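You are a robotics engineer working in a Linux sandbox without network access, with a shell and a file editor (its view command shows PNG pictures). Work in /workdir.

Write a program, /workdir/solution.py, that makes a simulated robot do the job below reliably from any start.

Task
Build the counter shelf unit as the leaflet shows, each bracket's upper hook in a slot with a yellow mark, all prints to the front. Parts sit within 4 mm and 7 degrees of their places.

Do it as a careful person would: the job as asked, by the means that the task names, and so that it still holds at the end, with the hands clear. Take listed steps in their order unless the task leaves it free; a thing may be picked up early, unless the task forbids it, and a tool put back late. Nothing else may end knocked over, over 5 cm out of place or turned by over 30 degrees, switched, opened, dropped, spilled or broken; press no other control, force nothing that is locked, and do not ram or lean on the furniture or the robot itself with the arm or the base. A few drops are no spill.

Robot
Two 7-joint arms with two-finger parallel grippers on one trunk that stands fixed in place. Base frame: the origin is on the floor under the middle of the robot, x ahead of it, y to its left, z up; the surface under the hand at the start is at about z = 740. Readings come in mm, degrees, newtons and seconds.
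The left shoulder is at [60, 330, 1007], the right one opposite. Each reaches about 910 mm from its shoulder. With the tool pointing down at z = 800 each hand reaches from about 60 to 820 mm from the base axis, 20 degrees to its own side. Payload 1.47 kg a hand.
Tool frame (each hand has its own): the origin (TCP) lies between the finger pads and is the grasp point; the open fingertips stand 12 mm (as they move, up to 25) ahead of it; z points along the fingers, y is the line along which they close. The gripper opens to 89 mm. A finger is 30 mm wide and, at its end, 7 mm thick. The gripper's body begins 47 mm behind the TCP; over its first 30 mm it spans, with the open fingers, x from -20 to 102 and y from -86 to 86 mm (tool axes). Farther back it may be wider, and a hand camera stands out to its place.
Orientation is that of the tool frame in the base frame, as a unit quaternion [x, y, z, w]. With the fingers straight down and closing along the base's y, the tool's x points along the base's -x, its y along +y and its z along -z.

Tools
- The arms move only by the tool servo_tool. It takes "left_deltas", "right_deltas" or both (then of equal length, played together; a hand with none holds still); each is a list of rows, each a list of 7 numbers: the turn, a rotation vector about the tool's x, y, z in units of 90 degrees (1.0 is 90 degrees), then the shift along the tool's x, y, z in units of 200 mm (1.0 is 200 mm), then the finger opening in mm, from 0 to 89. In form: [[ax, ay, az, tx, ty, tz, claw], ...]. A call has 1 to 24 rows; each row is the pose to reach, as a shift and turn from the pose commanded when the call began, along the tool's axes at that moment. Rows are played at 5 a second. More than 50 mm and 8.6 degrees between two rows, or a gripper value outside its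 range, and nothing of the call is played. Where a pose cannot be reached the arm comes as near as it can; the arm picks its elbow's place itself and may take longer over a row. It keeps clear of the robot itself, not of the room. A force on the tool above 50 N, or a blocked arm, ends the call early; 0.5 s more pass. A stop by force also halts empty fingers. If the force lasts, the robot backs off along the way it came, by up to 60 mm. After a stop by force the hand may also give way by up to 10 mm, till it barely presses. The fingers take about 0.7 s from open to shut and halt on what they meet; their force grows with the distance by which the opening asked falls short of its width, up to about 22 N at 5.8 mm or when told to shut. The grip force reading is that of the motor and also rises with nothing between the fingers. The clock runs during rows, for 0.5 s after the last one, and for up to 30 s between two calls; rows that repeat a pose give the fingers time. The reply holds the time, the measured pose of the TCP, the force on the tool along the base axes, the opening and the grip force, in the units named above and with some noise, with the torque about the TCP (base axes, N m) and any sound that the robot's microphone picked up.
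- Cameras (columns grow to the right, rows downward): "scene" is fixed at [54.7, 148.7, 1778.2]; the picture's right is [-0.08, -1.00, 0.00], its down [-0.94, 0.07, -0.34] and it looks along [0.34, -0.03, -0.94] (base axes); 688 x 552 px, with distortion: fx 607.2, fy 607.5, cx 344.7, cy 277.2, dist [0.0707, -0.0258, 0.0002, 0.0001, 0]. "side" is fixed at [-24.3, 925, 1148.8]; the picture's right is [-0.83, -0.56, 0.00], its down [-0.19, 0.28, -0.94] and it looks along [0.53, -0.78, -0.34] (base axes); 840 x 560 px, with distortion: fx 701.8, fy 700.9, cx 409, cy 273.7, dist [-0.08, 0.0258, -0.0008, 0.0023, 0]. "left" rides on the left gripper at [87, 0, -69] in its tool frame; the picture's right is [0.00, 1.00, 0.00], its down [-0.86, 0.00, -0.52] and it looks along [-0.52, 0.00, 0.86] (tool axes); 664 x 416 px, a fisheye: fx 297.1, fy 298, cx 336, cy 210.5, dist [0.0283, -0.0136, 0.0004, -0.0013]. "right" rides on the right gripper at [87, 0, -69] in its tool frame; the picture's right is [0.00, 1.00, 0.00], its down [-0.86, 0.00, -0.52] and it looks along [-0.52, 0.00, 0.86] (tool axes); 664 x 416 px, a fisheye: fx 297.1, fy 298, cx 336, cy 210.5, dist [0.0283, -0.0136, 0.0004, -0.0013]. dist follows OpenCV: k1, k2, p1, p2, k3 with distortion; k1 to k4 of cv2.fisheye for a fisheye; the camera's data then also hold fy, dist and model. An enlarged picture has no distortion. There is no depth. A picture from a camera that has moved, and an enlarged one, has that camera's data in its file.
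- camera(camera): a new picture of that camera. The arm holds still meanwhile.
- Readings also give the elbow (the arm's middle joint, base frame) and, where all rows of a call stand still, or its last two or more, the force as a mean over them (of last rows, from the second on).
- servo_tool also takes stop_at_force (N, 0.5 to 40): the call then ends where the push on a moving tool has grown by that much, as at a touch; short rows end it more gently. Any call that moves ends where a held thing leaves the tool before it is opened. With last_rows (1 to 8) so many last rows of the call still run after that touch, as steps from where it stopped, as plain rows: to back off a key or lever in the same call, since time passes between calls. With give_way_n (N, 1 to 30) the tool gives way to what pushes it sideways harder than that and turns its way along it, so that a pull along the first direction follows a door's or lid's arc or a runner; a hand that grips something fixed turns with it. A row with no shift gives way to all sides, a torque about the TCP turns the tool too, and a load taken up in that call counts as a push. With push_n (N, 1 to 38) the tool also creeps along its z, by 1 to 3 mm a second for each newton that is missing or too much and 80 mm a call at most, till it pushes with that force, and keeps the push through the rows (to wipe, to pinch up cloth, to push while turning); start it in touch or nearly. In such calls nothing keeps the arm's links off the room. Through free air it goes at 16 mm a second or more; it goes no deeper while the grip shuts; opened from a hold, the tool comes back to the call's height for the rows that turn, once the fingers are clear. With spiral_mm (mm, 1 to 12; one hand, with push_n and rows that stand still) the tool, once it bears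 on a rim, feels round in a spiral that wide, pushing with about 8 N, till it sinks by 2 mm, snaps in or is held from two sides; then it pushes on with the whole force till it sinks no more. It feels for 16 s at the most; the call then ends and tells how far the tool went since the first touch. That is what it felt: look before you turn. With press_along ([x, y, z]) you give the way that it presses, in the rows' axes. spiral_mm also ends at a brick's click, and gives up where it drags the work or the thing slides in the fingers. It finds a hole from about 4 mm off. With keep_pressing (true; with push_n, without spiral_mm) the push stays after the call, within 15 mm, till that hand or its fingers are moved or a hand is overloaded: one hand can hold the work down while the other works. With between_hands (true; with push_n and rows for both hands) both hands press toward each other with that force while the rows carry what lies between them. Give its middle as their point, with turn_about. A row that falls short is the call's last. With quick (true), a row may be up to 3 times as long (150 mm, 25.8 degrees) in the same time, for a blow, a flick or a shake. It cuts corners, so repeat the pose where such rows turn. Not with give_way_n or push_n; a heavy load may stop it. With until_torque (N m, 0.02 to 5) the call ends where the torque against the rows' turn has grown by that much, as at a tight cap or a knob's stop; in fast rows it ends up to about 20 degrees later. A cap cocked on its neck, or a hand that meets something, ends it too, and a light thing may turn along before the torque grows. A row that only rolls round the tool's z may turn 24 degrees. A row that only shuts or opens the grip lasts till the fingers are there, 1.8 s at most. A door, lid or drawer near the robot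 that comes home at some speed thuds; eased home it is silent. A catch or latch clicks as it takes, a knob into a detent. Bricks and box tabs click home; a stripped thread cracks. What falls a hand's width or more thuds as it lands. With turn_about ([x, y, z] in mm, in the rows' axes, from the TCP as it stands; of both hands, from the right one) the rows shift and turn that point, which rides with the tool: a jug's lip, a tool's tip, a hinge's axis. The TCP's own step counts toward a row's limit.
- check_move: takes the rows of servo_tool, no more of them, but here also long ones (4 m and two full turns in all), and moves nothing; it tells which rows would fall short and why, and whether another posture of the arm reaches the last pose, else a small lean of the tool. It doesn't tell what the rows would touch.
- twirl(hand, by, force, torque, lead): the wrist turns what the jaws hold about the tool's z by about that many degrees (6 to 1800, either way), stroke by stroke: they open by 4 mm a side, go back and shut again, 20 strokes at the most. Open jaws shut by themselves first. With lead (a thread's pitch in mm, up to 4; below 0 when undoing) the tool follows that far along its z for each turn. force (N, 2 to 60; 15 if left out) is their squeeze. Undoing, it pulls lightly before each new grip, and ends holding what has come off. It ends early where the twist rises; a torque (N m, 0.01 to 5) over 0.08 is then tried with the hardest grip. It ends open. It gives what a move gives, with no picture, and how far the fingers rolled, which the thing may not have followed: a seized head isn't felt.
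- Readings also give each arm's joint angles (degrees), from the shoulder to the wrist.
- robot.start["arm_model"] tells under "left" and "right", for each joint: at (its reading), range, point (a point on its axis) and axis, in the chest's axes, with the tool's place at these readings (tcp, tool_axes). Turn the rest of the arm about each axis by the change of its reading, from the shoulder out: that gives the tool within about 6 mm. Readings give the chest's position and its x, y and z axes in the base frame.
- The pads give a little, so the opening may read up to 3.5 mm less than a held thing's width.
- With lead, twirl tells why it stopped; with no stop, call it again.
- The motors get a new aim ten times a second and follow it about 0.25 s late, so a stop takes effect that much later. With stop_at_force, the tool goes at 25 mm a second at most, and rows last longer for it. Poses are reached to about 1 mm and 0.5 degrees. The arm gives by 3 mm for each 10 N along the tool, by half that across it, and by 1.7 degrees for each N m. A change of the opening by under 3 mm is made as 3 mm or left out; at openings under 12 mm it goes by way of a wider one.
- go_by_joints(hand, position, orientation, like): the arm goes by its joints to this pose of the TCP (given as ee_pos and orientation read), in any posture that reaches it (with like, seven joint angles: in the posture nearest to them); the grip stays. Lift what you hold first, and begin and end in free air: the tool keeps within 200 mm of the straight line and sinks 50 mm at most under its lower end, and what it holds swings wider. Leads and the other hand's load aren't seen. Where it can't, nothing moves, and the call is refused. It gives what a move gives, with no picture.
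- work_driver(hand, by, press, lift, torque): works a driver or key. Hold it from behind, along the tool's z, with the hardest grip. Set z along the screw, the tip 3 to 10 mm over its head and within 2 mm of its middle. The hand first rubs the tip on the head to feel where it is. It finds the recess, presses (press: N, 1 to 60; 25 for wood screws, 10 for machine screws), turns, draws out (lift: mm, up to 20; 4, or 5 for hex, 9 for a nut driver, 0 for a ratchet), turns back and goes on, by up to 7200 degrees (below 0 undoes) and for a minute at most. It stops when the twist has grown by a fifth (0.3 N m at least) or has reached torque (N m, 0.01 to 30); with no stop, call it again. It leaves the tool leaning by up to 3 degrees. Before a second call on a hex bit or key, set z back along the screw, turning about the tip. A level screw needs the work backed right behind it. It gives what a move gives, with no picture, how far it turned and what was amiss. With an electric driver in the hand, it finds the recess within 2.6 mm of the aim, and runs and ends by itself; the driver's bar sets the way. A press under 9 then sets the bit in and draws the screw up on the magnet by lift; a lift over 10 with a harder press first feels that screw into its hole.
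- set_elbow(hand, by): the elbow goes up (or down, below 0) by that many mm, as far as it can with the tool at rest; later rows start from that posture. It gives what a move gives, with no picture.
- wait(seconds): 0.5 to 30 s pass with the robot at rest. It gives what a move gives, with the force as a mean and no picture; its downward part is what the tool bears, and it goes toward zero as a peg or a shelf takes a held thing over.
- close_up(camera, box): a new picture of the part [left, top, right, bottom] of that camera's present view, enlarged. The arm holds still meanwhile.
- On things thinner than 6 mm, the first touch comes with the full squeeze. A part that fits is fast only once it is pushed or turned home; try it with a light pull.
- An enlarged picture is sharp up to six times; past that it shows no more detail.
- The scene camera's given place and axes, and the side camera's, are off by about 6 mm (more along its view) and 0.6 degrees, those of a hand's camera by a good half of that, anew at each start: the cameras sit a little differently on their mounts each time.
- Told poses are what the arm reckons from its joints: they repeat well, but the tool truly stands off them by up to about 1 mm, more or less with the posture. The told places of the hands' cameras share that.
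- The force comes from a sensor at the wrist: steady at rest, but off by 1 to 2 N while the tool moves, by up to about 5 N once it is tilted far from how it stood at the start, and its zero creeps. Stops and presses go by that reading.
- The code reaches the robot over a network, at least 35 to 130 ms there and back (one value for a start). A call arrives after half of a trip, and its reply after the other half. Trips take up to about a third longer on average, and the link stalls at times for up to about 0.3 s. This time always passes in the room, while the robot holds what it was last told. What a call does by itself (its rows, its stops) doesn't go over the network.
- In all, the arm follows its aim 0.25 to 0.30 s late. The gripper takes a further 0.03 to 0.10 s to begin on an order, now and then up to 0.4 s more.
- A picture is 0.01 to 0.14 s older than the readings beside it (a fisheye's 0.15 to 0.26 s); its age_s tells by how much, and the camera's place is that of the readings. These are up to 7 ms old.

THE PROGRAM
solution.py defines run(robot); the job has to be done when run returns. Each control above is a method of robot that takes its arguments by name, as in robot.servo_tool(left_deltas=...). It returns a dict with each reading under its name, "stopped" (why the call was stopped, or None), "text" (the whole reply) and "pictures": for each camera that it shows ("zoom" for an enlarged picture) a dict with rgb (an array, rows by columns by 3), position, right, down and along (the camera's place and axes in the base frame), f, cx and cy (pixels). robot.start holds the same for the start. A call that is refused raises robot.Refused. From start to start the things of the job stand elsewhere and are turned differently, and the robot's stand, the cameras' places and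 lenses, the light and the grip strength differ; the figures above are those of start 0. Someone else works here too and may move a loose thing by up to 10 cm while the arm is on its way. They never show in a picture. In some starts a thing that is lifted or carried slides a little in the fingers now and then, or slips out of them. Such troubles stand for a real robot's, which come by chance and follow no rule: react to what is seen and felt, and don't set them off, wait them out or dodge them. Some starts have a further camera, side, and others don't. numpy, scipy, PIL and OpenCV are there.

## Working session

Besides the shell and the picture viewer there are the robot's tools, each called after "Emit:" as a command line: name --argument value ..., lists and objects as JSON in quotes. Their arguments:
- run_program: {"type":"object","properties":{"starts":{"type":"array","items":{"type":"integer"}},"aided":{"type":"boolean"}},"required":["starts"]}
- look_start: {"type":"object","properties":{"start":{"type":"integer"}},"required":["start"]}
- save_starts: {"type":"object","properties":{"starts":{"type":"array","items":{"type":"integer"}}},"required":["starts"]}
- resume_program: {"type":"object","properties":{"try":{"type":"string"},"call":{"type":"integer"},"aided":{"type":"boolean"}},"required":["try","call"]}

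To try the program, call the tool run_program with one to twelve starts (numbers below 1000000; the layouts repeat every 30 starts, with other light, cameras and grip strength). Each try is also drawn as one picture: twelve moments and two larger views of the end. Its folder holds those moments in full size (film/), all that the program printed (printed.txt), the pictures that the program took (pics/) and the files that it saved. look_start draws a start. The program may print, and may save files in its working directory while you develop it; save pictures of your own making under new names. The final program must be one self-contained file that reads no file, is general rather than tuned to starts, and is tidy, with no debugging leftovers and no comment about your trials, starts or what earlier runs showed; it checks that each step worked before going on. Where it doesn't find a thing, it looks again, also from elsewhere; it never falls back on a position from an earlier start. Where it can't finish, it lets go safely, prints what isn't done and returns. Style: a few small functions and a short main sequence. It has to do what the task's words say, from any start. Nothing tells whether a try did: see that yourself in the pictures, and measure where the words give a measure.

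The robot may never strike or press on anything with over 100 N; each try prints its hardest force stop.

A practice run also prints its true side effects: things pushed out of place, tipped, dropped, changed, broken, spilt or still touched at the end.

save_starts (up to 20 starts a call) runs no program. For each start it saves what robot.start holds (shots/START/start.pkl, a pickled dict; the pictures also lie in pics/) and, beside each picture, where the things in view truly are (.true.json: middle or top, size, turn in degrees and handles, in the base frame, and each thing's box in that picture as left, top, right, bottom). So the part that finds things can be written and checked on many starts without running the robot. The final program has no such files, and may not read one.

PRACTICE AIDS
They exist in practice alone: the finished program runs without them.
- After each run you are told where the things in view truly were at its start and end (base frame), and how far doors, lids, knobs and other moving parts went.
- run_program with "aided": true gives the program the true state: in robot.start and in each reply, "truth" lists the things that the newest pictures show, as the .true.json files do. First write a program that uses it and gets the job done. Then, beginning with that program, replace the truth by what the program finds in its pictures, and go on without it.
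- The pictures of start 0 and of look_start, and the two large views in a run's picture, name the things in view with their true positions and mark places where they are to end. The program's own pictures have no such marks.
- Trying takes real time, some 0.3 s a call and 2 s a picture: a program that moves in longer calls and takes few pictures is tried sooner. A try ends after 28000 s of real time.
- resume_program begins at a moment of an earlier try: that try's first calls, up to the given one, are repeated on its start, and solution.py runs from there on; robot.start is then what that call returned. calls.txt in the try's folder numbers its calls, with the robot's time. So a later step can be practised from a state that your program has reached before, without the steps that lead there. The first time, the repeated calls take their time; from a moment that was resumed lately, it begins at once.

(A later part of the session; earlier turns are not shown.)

View /workdir/pics/a.png

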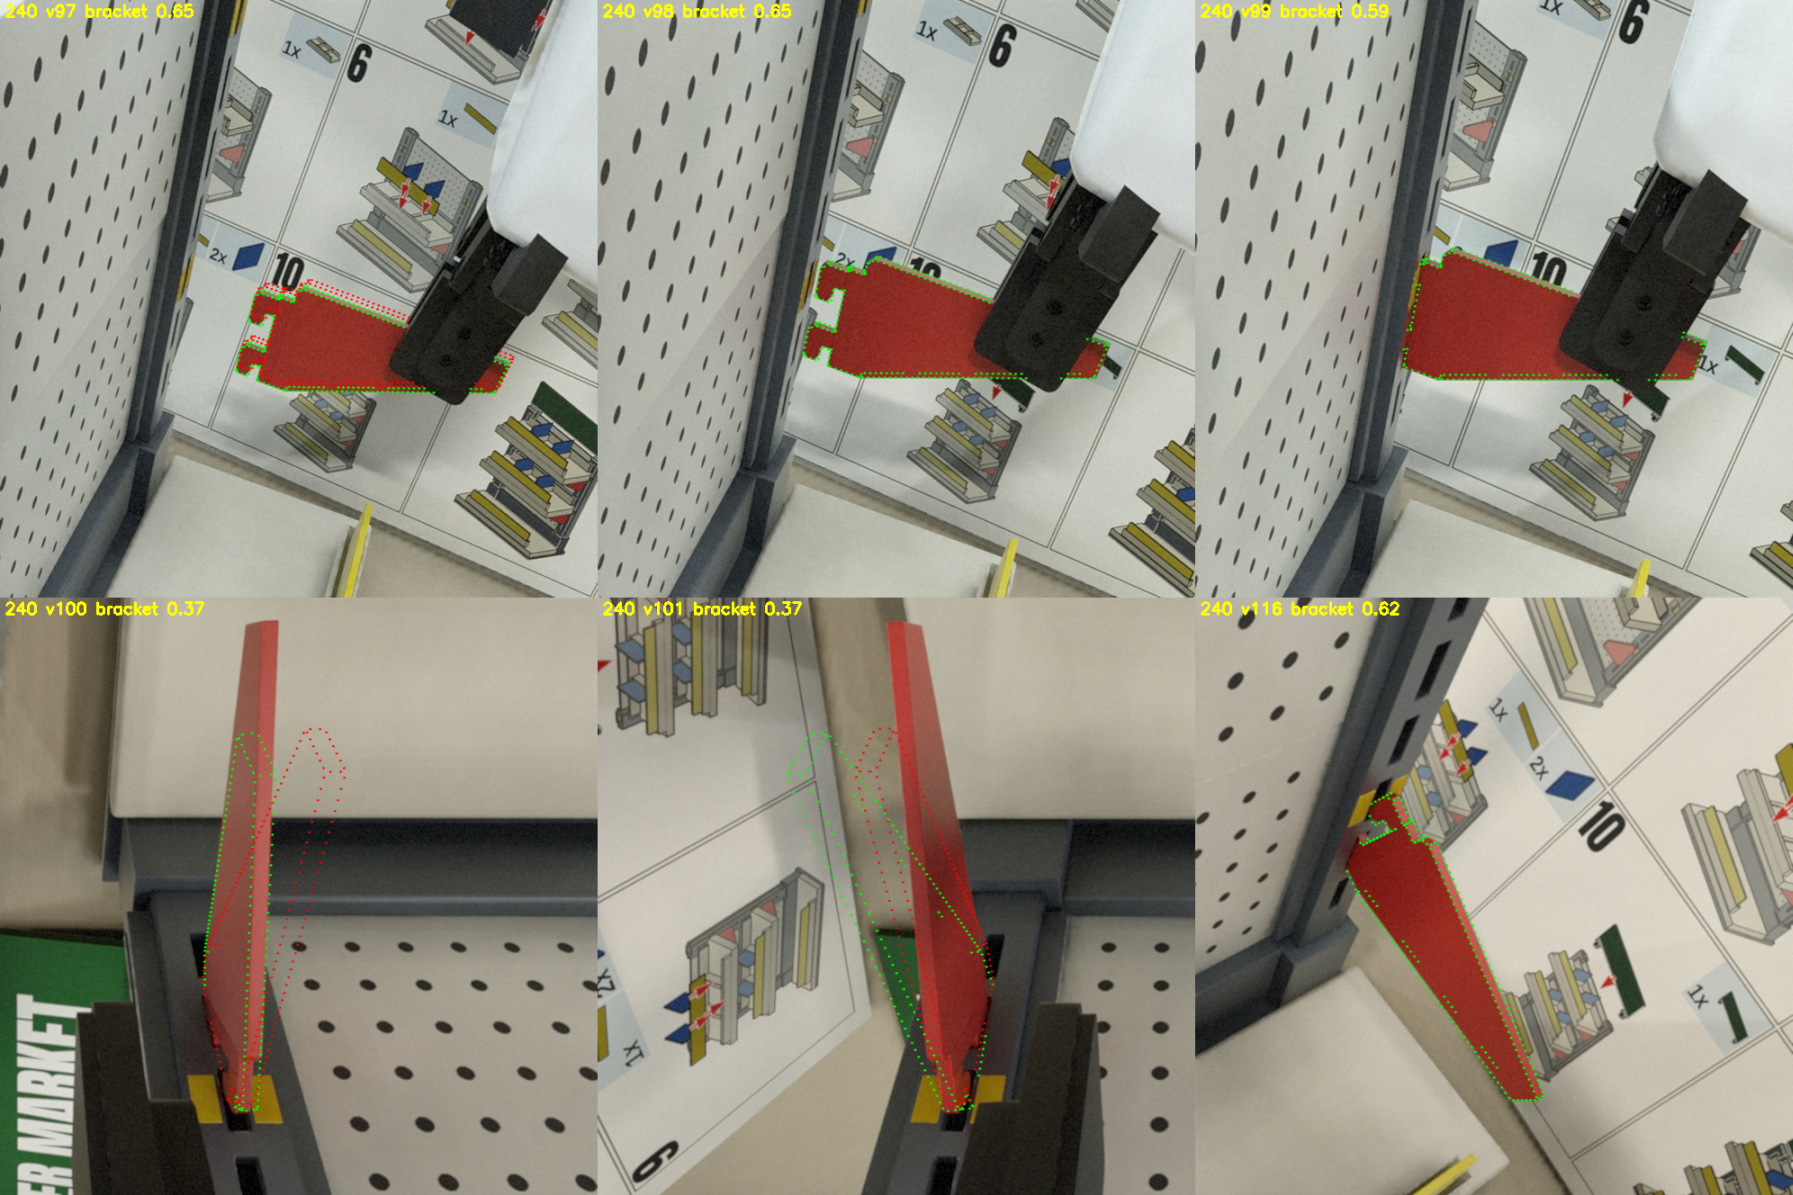

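```bash
cd /workdir && wc -l src/* && cat src/j_job.py
```

```text
    74 src/a_head.py
   145 src/b_shapes.py
   184 src/c_fit.py
   193 src/d_hand.py
   128 src/e_plan.py
   341 src/f_find.py
   268 src/g_bench.py
   304 src/h_grasp.py
   364 src/i_work.py
    64 src/j_job.py
  2065 total

# ---------------------------------------------------------------- the job

def marked_slots(bench, posts):
    """The heights of the two slots with a yellow mark.  If these have not shown yet, the uprights are looked at again."""
    for post in (None, *posts):
        if post:
            post.marks = yellowness(post, bench.close_ups(post), hiders(post, bench.things()))
        marked = SLOTS[np.maximum(posts[0].marks, posts[1].marks) > 0.7]
        if len(marked) == 2:
            return marked
    raise Trouble("the two yellow marks are not to be seen")


def leaflet(bench):
    """The seats in the leaflet's order; each is worked out once those before it are filled."""
    def drop(depth):
        return [(0, 0, depth + 28, 0), (0, 0, depth + 3, 0), (0, 0, -4, 0)]

    base = bench.built[0]
    sockets = [Seat(f"{name} upright", [base], pose(side * POST, 0, FLOOR), drop(35))
               for side, name in zip(SIDES, ("left", "right"))]
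    yield from sockets
    yield Seat("bottom fence", [base], pose(0, -104.9, 23), drop(12))
    posts = [seat.part for seat in sockets]
    for name, depth, end in (("lower", 197, 20), ("upper", 100, -4)):
        way = [(0, 0, depth + up, 1.6) for up in (30, 6, -20)] + [(0, 0, end, 0)]
        yield Seat(f"{name} panel", posts, pose(z=-depth), way, POST_TOP)
    for name, slot in zip(("lower", "upper"), marked_slots(bench, posts)):
        for side, post in zip(("left", "right"), posts):
            way = [(-38, 0, 7.4, 0), (-12, 0, 7.4, 0), (1.2, 0, 7.4, 0), (1.2, 0, -4, 0)]
            yield Seat(f"{name} {side} bracket", [post], pose(0, -10, 5.8, rz=90), way, slot)
        shelf = Seat(f"{name} shelf", posts, pose(0, -57.7, -6.2), [(0, -20, 38, 0), (0, 0, 15, 0), (0, 0, -4, 0)], slot)
        yield shelf
        yield Seat(f"{name} fence", [shelf.part], pose(0, -40.9, 17.4), drop(13))
        for side, x in (("left", -35), ("right", 35)):
            yield Seat(f"{name} {side} divider", [shelf.part], pose(x, 2.5, 18, rz=90), drop(12))
    yield Seat("header", posts, pose(z=-12), drop(12), POST_TOP)


def stand_down(bench):
    """Lay down what is still held and take the hands away."""
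    try:
        bench.retreat()
        if bench.holder():
            lay_down(bench, bench.holder())
            bench.retreat()
    except Trouble as trouble:
        print(f"The hands could not be cleared: {trouble}.")


def run(robot):
    bench = Bench(robot)
    begin(bench)  #D
    try:
        take_stock(bench)
        for seat in leaflet(bench):
            mark(bench, seat)  #D
            fill(bench, seat)
        print("The shelf unit is built.")
    except Trouble as trouble:
        left = collections.Counter(PARTS) - collections.Counter(t.kind for t in bench.built)
        print(f"Not done, as {trouble}. Still to be set: {', '.join(f'{n} x {kind}' for kind, n in left.items())}.")
    stand_down(bench)
```

```bash
cd /workdir && cat src/i_work.py
```

```text
# ---------------------------------------------------------------- taking and setting

def refit(thing, views, others, spread):
    """Move a thing to where the views show it, if they take in its place at all."""
    found = fit(thing, views, others, spread)
    note(thing, found, views)  #D
    if 0 < found.match < FOUND:
        thing.match = 0.0
        raise Lost(f"the {thing.kind} is not where it was")
    thing.pose = found.pose


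def right_way_round(part, turns, views, others, spread):
    """Of the part turned in several ways, the one that suits the views and has its print where it belongs."""
    guesses = [Thing(part.kind, part.pose @ turn) for turn in turns]
    fits = [fit(guess, views, others, spread(guess)) for guess in guesses]
    print("  inspect", part.kind, [(round(t.match, 2), round(float(printed(t, views, others)), 2)) for t in fits])  #D
    return max(fits, key=lambda t: credit(t, views, others) + printed(t, views, others) + 0.02 * (t is fits[0]))


def inspect(bench, part):
    """Look at a loose part from both sides and settle how it lies and which way round it is."""
    def best_way(guess):
        turns = flips(part.kind)
        if at_rest(guess):
            turns = turns[:len(turns) // 2]
        elif len(symmetries(part.kind)) > 1:
            turns = [max(turns, key=lambda turn: (guess.pose @ turn)[2, 2])]
        return right_way_round(guess, turns, views, others, lambda t: leeway(t, 4, 10 if t.kind == "upright" else 2))

    views, others = bench.close_ups(part), hiders(part, bench.things())
    found = best_way(part)
    if not at_rest(part) or found.match < FOUND + 0.08:
        puzzled = best_way(puzzle_out(part, views, others, 12))
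        found = puzzled if puzzled.match > FOUND + 0.13 * at_rest(part) else found
    part.pose = found.pose
    refit(part, views, others, leeway(part, 1, 1))
    if part.kind == "upright":
        part.marks = yellowness(part, views, others)
    part.inspected = True


def seize(bench, hand, part, grasp):
    """Bring the fingers round a part and shut them.  Gives the part's pose in the tool's frame."""
    def tool(back):
        return (levelled(part) if abs(part.pose[2, 1]) > 0.997 else part.pose) @ grasp.aim @ pose(z=-back)

    hand.claw, hand.grasp, others = grasp.claw, grasp, hiders(part, bench.things())
    bench.travel(hand, tool(70))
    refit(part, bench.peer(hand, part, part.corners()), others, leeway(part, 3, 1.5))
    hand.close_in(tool(grasp.depth + 15))
    refit(Thing(part.kind, part.pose), [hand.look(part.corners())], others, leeway(part, 0.7, 0.5))
    if hand.move(tool(4), 4, stop_at_force=6):
        hand.move(tool(-6 if grasp.depth < 10 else 0), 2, stop_at_force=5)
    if norm(apply(inv(hand.pose), tool(0)[:3, 3]).clip((-9, -9, 0))) > 4:
        let_go(bench, hand, -hand.pose[:3, 2])
        raise Trouble(f"the fingers did not get round the {part.kind}")
    if hand.stopped and grasp.depth > 10:
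        hand.move(hand.pose @ pose(z=fingertip(grasp.claw) - fingertip(grasp.width) - 1))
    hand.grip(0)
    off = vector(inv(hand.pose) @ tool(0)) * [1, 0, 1, 0, 1, 0]
    print("  gripped", hand.opening, hand.force, off)  #D
    if not -min(4, grasp.width / 2) < hand.opening - grasp.width < min(3, grasp.width / 2) + grasp.wedge:
        part.match = 0.0
        hand.mate.shunned.append(tool(0))
        let_go(bench, hand, -hand.pose[:3, 2])
        raise Lost(f"the {part.kind} is not between the fingers")
    return pose(*off) @ inv(grasp.pose)


def take(bench, hand, part, grasp):
    """Grip a loose part and lift it out.  One that had fallen has to be looked at again in the hand."""
    bench.park(hand.mate)
    hand.shunned.append(part.pose @ grasp.aim)
    held, start = seize(bench, hand, part, grasp), hand.pose
    bench.loose.remove(part)
    hand.load, part.inspected, part.pose = part, at_rest(part) or not grasps_anyhow(part.kind), held
    rises = [pose(z=up) @ hand.pose for up in range(50, 320, 15)]
    clear = rises[np.argmax(crowding(hand, rises, apply(held, skin(part.shape.boxes)), bench.relief()) < 3)]
    if not hand.move(clear, 4, stop_at_force=12) and hand.stopped or grasp.width + 2.2 < hand.opening < 9:
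        hand.move(start, 4, stop_at_force=5)
        let_go(bench, hand, -hand.pose[:3, 2])
        raise Lost(f"the {part.kind} did not come free")
    hand.shunned.pop()


def slide(bench, part):
    """If a fallen plate is hard to grip, draw it under the fingertips to a better spot.  Tells whether it did."""
    if not (plan := choose_slide(bench, part)):
        return False
    hand, tool, shift, outcome = plan
    hand.claw, legs = 0.0, int(norm(shift) / 40) + 1
    hand.shunned.append(tool)
    bench.go(hand, pose(z=60) @ tool)
    hand.close_in(pose(z=25) @ tool)
    hand.shift((0, 0, -45), 2, stop_at_force=3)
    for _ in range(legs):
        hand.shift(shift / legs, 4, push_n=4, press_along=(-hand.pose[2, :3]).tolist(), stop_at_force=15)
    print("  slid", (hand.pose - tool)[:3, 3], hand.force)  #D
    part.pose = outcome
    bench.withdraw(hand, UP, 50)
    inspect(bench, part)
    return True


def let_go(bench, hand, way):
    hand.load = None
    hand.grip(hand.grasp.claw)
    bench.withdraw(hand, way, hand.grasp.depth + 25)


def slack(hand, stiff):
    """How far a load may have slid in the fingers, in its own axes; stiff is what the pads allow."""
    pinched = np.abs(hand.load.pose[1, :3]) > 0.7
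    return np.r_[np.where(pinched, stiff, 1.6), np.where(pinched, 0.9, 0.7 * stiff)]


def in_fingers(hand, views):
    """What a hand holds as the views show it: slid a little or, failing that, swung round between the pads."""
    found, spread = locate(hand.held()[0], views, [], slack(hand, 0.6)), slack(hand, 0.6)
    if found.match < FOUND:
        swings = [pose(z=10, ry=angle) for angle in range(-90, 91, 10)] + [pose(z=10, rx=angle) for angle in range(-45, 46, 10)]
        guesses = [Thing(found.kind, hand.pose @ swing @ pose(z=-10) @ hand.load.pose) for swing in swings]
        found = max((fit(guess, views, [], 5 * spread) for guess in guesses), key=lambda t: credit(t, views, []))
    return found


def hand_over(bench, giver, seat):
    """Let the other hand look at the part and, if it has to be held otherwise, take it over."""
    if not (plan := choose_takeover(bench, giver, seat)):
        lay_down(bench, giver)
        raise Lost(f"the {seat.kind} has to be taken anew")
    taker, (grasp, giver.load.pose, place) = giver.mate, plan
    bench.go(giver, place)
    taker.claw, part = grasp.claw, giver.held()[0]
    bench.travel(taker, part.pose @ grasp.pose @ pose(z=-130))
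    views = bench.peer(taker, part, part.corners(25), (80, 120))
    turns = flips(part.kind)[:4 if part.kind in ("fence", "bracket") else 1]
    found = right_way_round(in_fingers(giver, views), turns, views, [], lambda t: leeway(t, 1, 1))
    note(part, found, views, "shown")  #D
    if found.match < FOUND:
        raise Trouble(f"the {part.kind} is not to be seen in the fingers")
    giver.load.pose, giver.load.inspected = inv(giver.pose) @ found.pose, True
    fitting = [load for _, _, load in takeovers(part.kind, giver.load.pose, giver.grasp.claw, [(0, grasp)])]
    as_thought = norm(found.corners() - part.corners(), axis=1).max() < 35 and fitting and np.allclose(fitting[0], giver.load.pose)
    if as_thought and not ready(bench, giver, seat):
        giver.load.pose = seize(bench, taker, found, grasp)
        taker.load = giver.load
        let_go(bench, giver, -giver.pose[:3, 2])


def watch(bench, hand, seat):
    """See with the other hand how the part lies in the fingers, against its carriers; whether it has slid or turned."""
    part, things = hand.held()[0], bench.things()
    view = hand.mate.look(np.vstack([part.corners(8), *map(seat.focus, seat.carriers)]))
    fits = [fit(c, [view], [part, *hiders(c, things)], (2, 2, 2, 0.05, 0.05, 0.05)) for c in seat.carriers]
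    for c, found in zip(seat.carriers, fits):  #D
        note(c, found, [view], "ref")  #D
    errors = [found.middle() - c.middle() for c, found in zip(seat.carriers, fits) if found.match > FOUND]
    view.tool = pose(*-np.sum(errors, 0) / len(errors)) @ view.tool if errors else view.tool
    found = locate(part, [view], things, slack(hand, 0.03))
    note(part, found, [view], "held")  #D
    hand.load.inspected = not 0 < found.match < FOUND - 0.07
    moved = found.match > FOUND and norm(found.corners() - part.corners(), axis=1).max() > 1.6
    if moved:
        hand.load.pose = inv(hand.pose) @ found.pose
    return moved


def ready(bench, hand, seat):
    """Whether the hand holds its part firmly, in a known way, and so that it can set it."""
    cost, _ = setting_cost(hand, seat, hand.load.pose, hand.grasp.claw, bench.relief())
    return hand.load.inspected and cost < np.inf and purchase(seat.kind, hand.load.pose) > 120


def line_up(hand, seat):
    """Close in on the mouth of a seat in short steps, each of which takes out some of the sideways error."""
    mouth, out = seat.way[1, :3], unit(seat.way[0, :3] - seat.way[1, :3])
    hand.close_in(seat.tool(hand.load.pose, seat.way[1] + np.r_[14 * out, 0]), hand.load.pose[:3, 3])
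    for gap in (10, 7, 4.5, 2, 0):
        off = mouth + gap * out - seat.reached(hand)
        if not seat.nudge(hand, 0.45 * off + 0.55 * (off @ out) * out, 1.5, 2.5):
            break
    print("   at", seat.reached(hand))  #D


def advance(hand, seat, last, stop):
    """Bring the load along one leg of a seat's way.  Where it meets a rim, tap round for the gap."""
    def left():
        return (stop[:3] - seat.reached(hand)) @ way

    way = unit(stop[:3] - last[:3])
    across, least, taps = np.linalg.svd(way[None])[2][1:], np.inf, 0
    while left() > 0 and taps < 8:
        if seat.nudge(hand, way * min(left(), 13), 1.0, 2.5) and left() > 1.5:
            seat.nudge(hand, way * left(), 4 if left() > 40 else 1.5, 5)
        print("  felt", stop, "at", seat.reached(hand), hand.force)  #D
        if left() < 3.5 - min(stop[2], 0):
            break
        if left() < least - 2.5:
            least, middle, taps = left(), seat.reached(hand), 0
        taps += 1
        aside = 0.8 * taps ** 0.5 * np.array([np.cos(2.4 * taps), np.sin(2.4 * taps)])
        seat.nudge(hand, -2 * way, 2, 7)
        seat.nudge(hand, (aside + across @ (middle - seat.reached(hand))) @ across, 2, 4)
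    return taps < 8


def feel_in(hand, seat):
    """Follow the seat's way in by touch, as far as the load goes."""
    for last, stop in zip(seat.way[1:], seat.way[2:]):
        if stop[3] != last[3]:
            pivot = seat.pose() @ pose(*seat.reached(hand))
            hand.move(pivot @ pose(ry=stop[3] - last[3]) @ inv(pivot) @ hand.pose, stop_at_force=7)
        if not advance(hand, seat, last, stop):
            break


def draw_out(hand, seat):
    for last, stop in zip(seat.way[::-1], seat.way[-2::-1]):
        advance(hand, seat, last, stop)


def present(bench, hand, seat):
    """Bring the load before its seat and measure the carriers anew: past the load or, failing that, with the other hand."""
    bench.go(hand, seat.tool(hand.load.pose, seat.way[0]))
    for carrier in seat.carriers:
        others, spread = hiders(carrier, bench.things()), Seat.SPREADS[carrier.kind]
        views = bench.peer(hand, carrier, seat.focus(carrier))
        hidden = 0 < fit(carrier, views, others, spread).match < FOUND
        refit(carrier, bench.close_ups(carrier) if hidden else views, others, spread)
        if hidden:
            bench.go(hand, seat.tool(hand.load.pose, seat.way[0]))


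def put(bench, hand, seat):
    """Set what the hand holds into its seat, and let go only once it is seen to be home."""
    hand.load.pose = setting_cost(hand, seat, hand.load.pose, hand.grasp.claw, bench.relief())[1]
    present(bench, hand, seat)
    bench.post_watcher(hand, [seat.tool(hand.load.pose, stop) for stop in seat.way[[0, 1, -1]]])
    for _ in range(4):
        watch(bench, hand, seat)
        if not ready(bench, hand, seat):
            raise Trouble(f"the {seat.kind} has slid too far in the fingers")
        line_up(hand, seat)
        if not watch(bench, hand, seat):
            feel_in(hand, seat)
            watch(bench, hand, seat)
            if np.all(np.abs(seat.reached(hand) - seat.end[:3]) < (4, 4, 3.5)):
                break
        draw_out(hand, seat)
    else:
        raise Trouble(f"the {seat.name} does not go in")
    part, part.pose, part.match = hand.load, seat.pose(), 0.0
    bench.loose.append(part)
    let_go(bench, hand, UP)
    bench.park(hand.mate)
    if not accept(bench, seat, bench.peer(hand, part, part.corners())):
        raise Lost(f"the {seat.name} is not in its place")


def accept(bench, seat, views):
    """Count a seat as filled if the views show a part home in it."""
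    found = seat.seen(views, [t for t in bench.things() if not seat.holds(t)])
    if found.match > FOUND:
        found.marks = next((t.marks for t in bench.loose if seat.holds(t)), found.marks)
        bench.loose = [t for t in bench.loose if not seat.holds(t)]
        bench.built.append(found)
        seat.part = found
    return seat.part is not None


def fetch(bench, seat):
    """Get a part for the seat into a hand, looked over and held so that it can be set."""
    for part in [t for t in bench.loose if t.kind == seat.kind] * 3:
        if not bench.holder():
            slide(bench, part)
    while not bench.holder():
        part, hand, grasp = choose(bench, seat)
        if part.inspected:
            take(bench, hand, part, grasp)
        else:
            inspect(bench, part)
    for _ in range(5):
        if ready(bench, bench.holder(), seat):
            return bench.holder()
        hand_over(bench, bench.holder(), seat)
    raise Trouble(f"the {seat.kind} is not held so that it can be set")


def draw_near(bench):
    """If the base stands too far off for the hands, drag it nearer by its front channel, as far as there is room."""
    def remoteness(shift):
        return min(norm((apply(base.pose, (side * POST, 0, 0)) + shift - hand.shoulder)[:2]) for hand in bench.hands for side in SIDES)

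    def cost(hand, grasp):
        return taking_cost(hand, base, grasp, relief) + taking_cost(hand, Thing("base", pose(*shift) @ base.pose), grasp, relief)

    base, relief = bench.built[0], Relief(bench.loose + bench.fixed, bench.area, TABLE, None)
    track = np.linspace(0.4, 1, 4)[:, None, None]
    footprint = apply(base.pose, skin([box(129, (-118, 20), (12, 12))], 3))
    shifts = [s for s in np.mgrid[-120:1:5, -60:61:5, :1].reshape(3, -1).T if relief.crowding(footprint + track * s).max() <= 2]
    shift = min(shifts, key=lambda s: max(remoteness(s), 600) + 0.2 * norm(s), default=np.zeros(3))
    if remoteness(0) > max(640, remoteness(shift) + 12):
        grasps = [Grasp(pose(0, -104.9, 34.8), 12, side, lean, 10.3, 12) for side in (0, 180) for lean in range(-30, 31, 10)]
        hand, grasp = min(itertools.product(bench.hands, grasps), key=lambda plan: cost(*plan))
        bench.park(hand.mate)
        seize(bench, hand, base, grasp)
        hand.shift(shift + 4 * unit(shift), 6, stop_at_force=38)
        print("  dragged", shift, hand.pose[:3, 3], hand.force, hand.opening)  #D
        hand.shift(-4 * unit(shift))
        let_go(bench, hand, UP)
        for thing in bench.built:
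            thing.pose = pose(*shift) @ thing.pose
        follow_base(bench, bench.overview())
        print("  base", vector(base.pose))  #D


def recover(bench, seat, trouble):
    """Draw the hands back after a trouble.  If something has gone astray, find out where everything is now."""
    for hand in bench.hands:
        hand.shunned += [] if isinstance(trouble, Lost) else [hand.pose]
    bench.retreat()
    if isinstance(trouble, Lost):
        look_round(bench, [])
        if not seat.part and (seat.kind in bench.missing(PARTS) or any(map(seat.holds, bench.loose))):
            accept(bench, seat, bench.close_ups(seat.filled()))
        for part in [t for t in bench.loose if t.kind == seat.kind and not at_rest(t)]:
            inspect(bench, part)


def fill(bench, seat):
    """Fill a seat; after any trouble, recover and try again."""
    trouble = None
    for hand in bench.hands:
        hand.shunned = []
    for _ in range(12):
        try:
            if trouble:
                recover(bench, seat, trouble)
            if len(bench.built) <= 3 and not bench.holder():
                draw_near(bench)
            if not seat.part:
                put(bench, fetch(bench, seat), seat)
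            if trouble and bench.missing(PARTS):
                look_round(bench, [])
            return
        except Trouble as caught:
            print(f"{seat.name}: {caught}")
            trouble = caught
    raise Trouble(f"the {seat.name} could not be set")


def lay_down(bench, hand):
    """Lower what a hand holds onto a free spot of the table and let go of it."""
    low = apply(hand.pose, hand.points())[:, 2].min()
    relief, start = bench.relief(hand), frame((0, 0, hand.pose[2, 3] - low + TABLE + 26), hand.pose[:3, :3].T)
    spots = RANDOM.uniform((relief.brink + 50, -400, 0, 0, 0, -180), (750, 560, 0, 0, 0, 180), (6000, 6))
    poses = np.array([pose(*spot) @ start for spot in spots])
    poses = poses[(strain(hand, poses) < 0.9) & (np.abs(hand.posture(poses)[4]) < 175)]
    bench.go(hand, poses[np.argmin([crowding(hand, tool, hand.points(), relief) + strain(hand, tool) for tool in poses])])
    hand.shift((0, 0, -60), 3, stop_at_force=4)
    let_go(bench, hand, UP)
```

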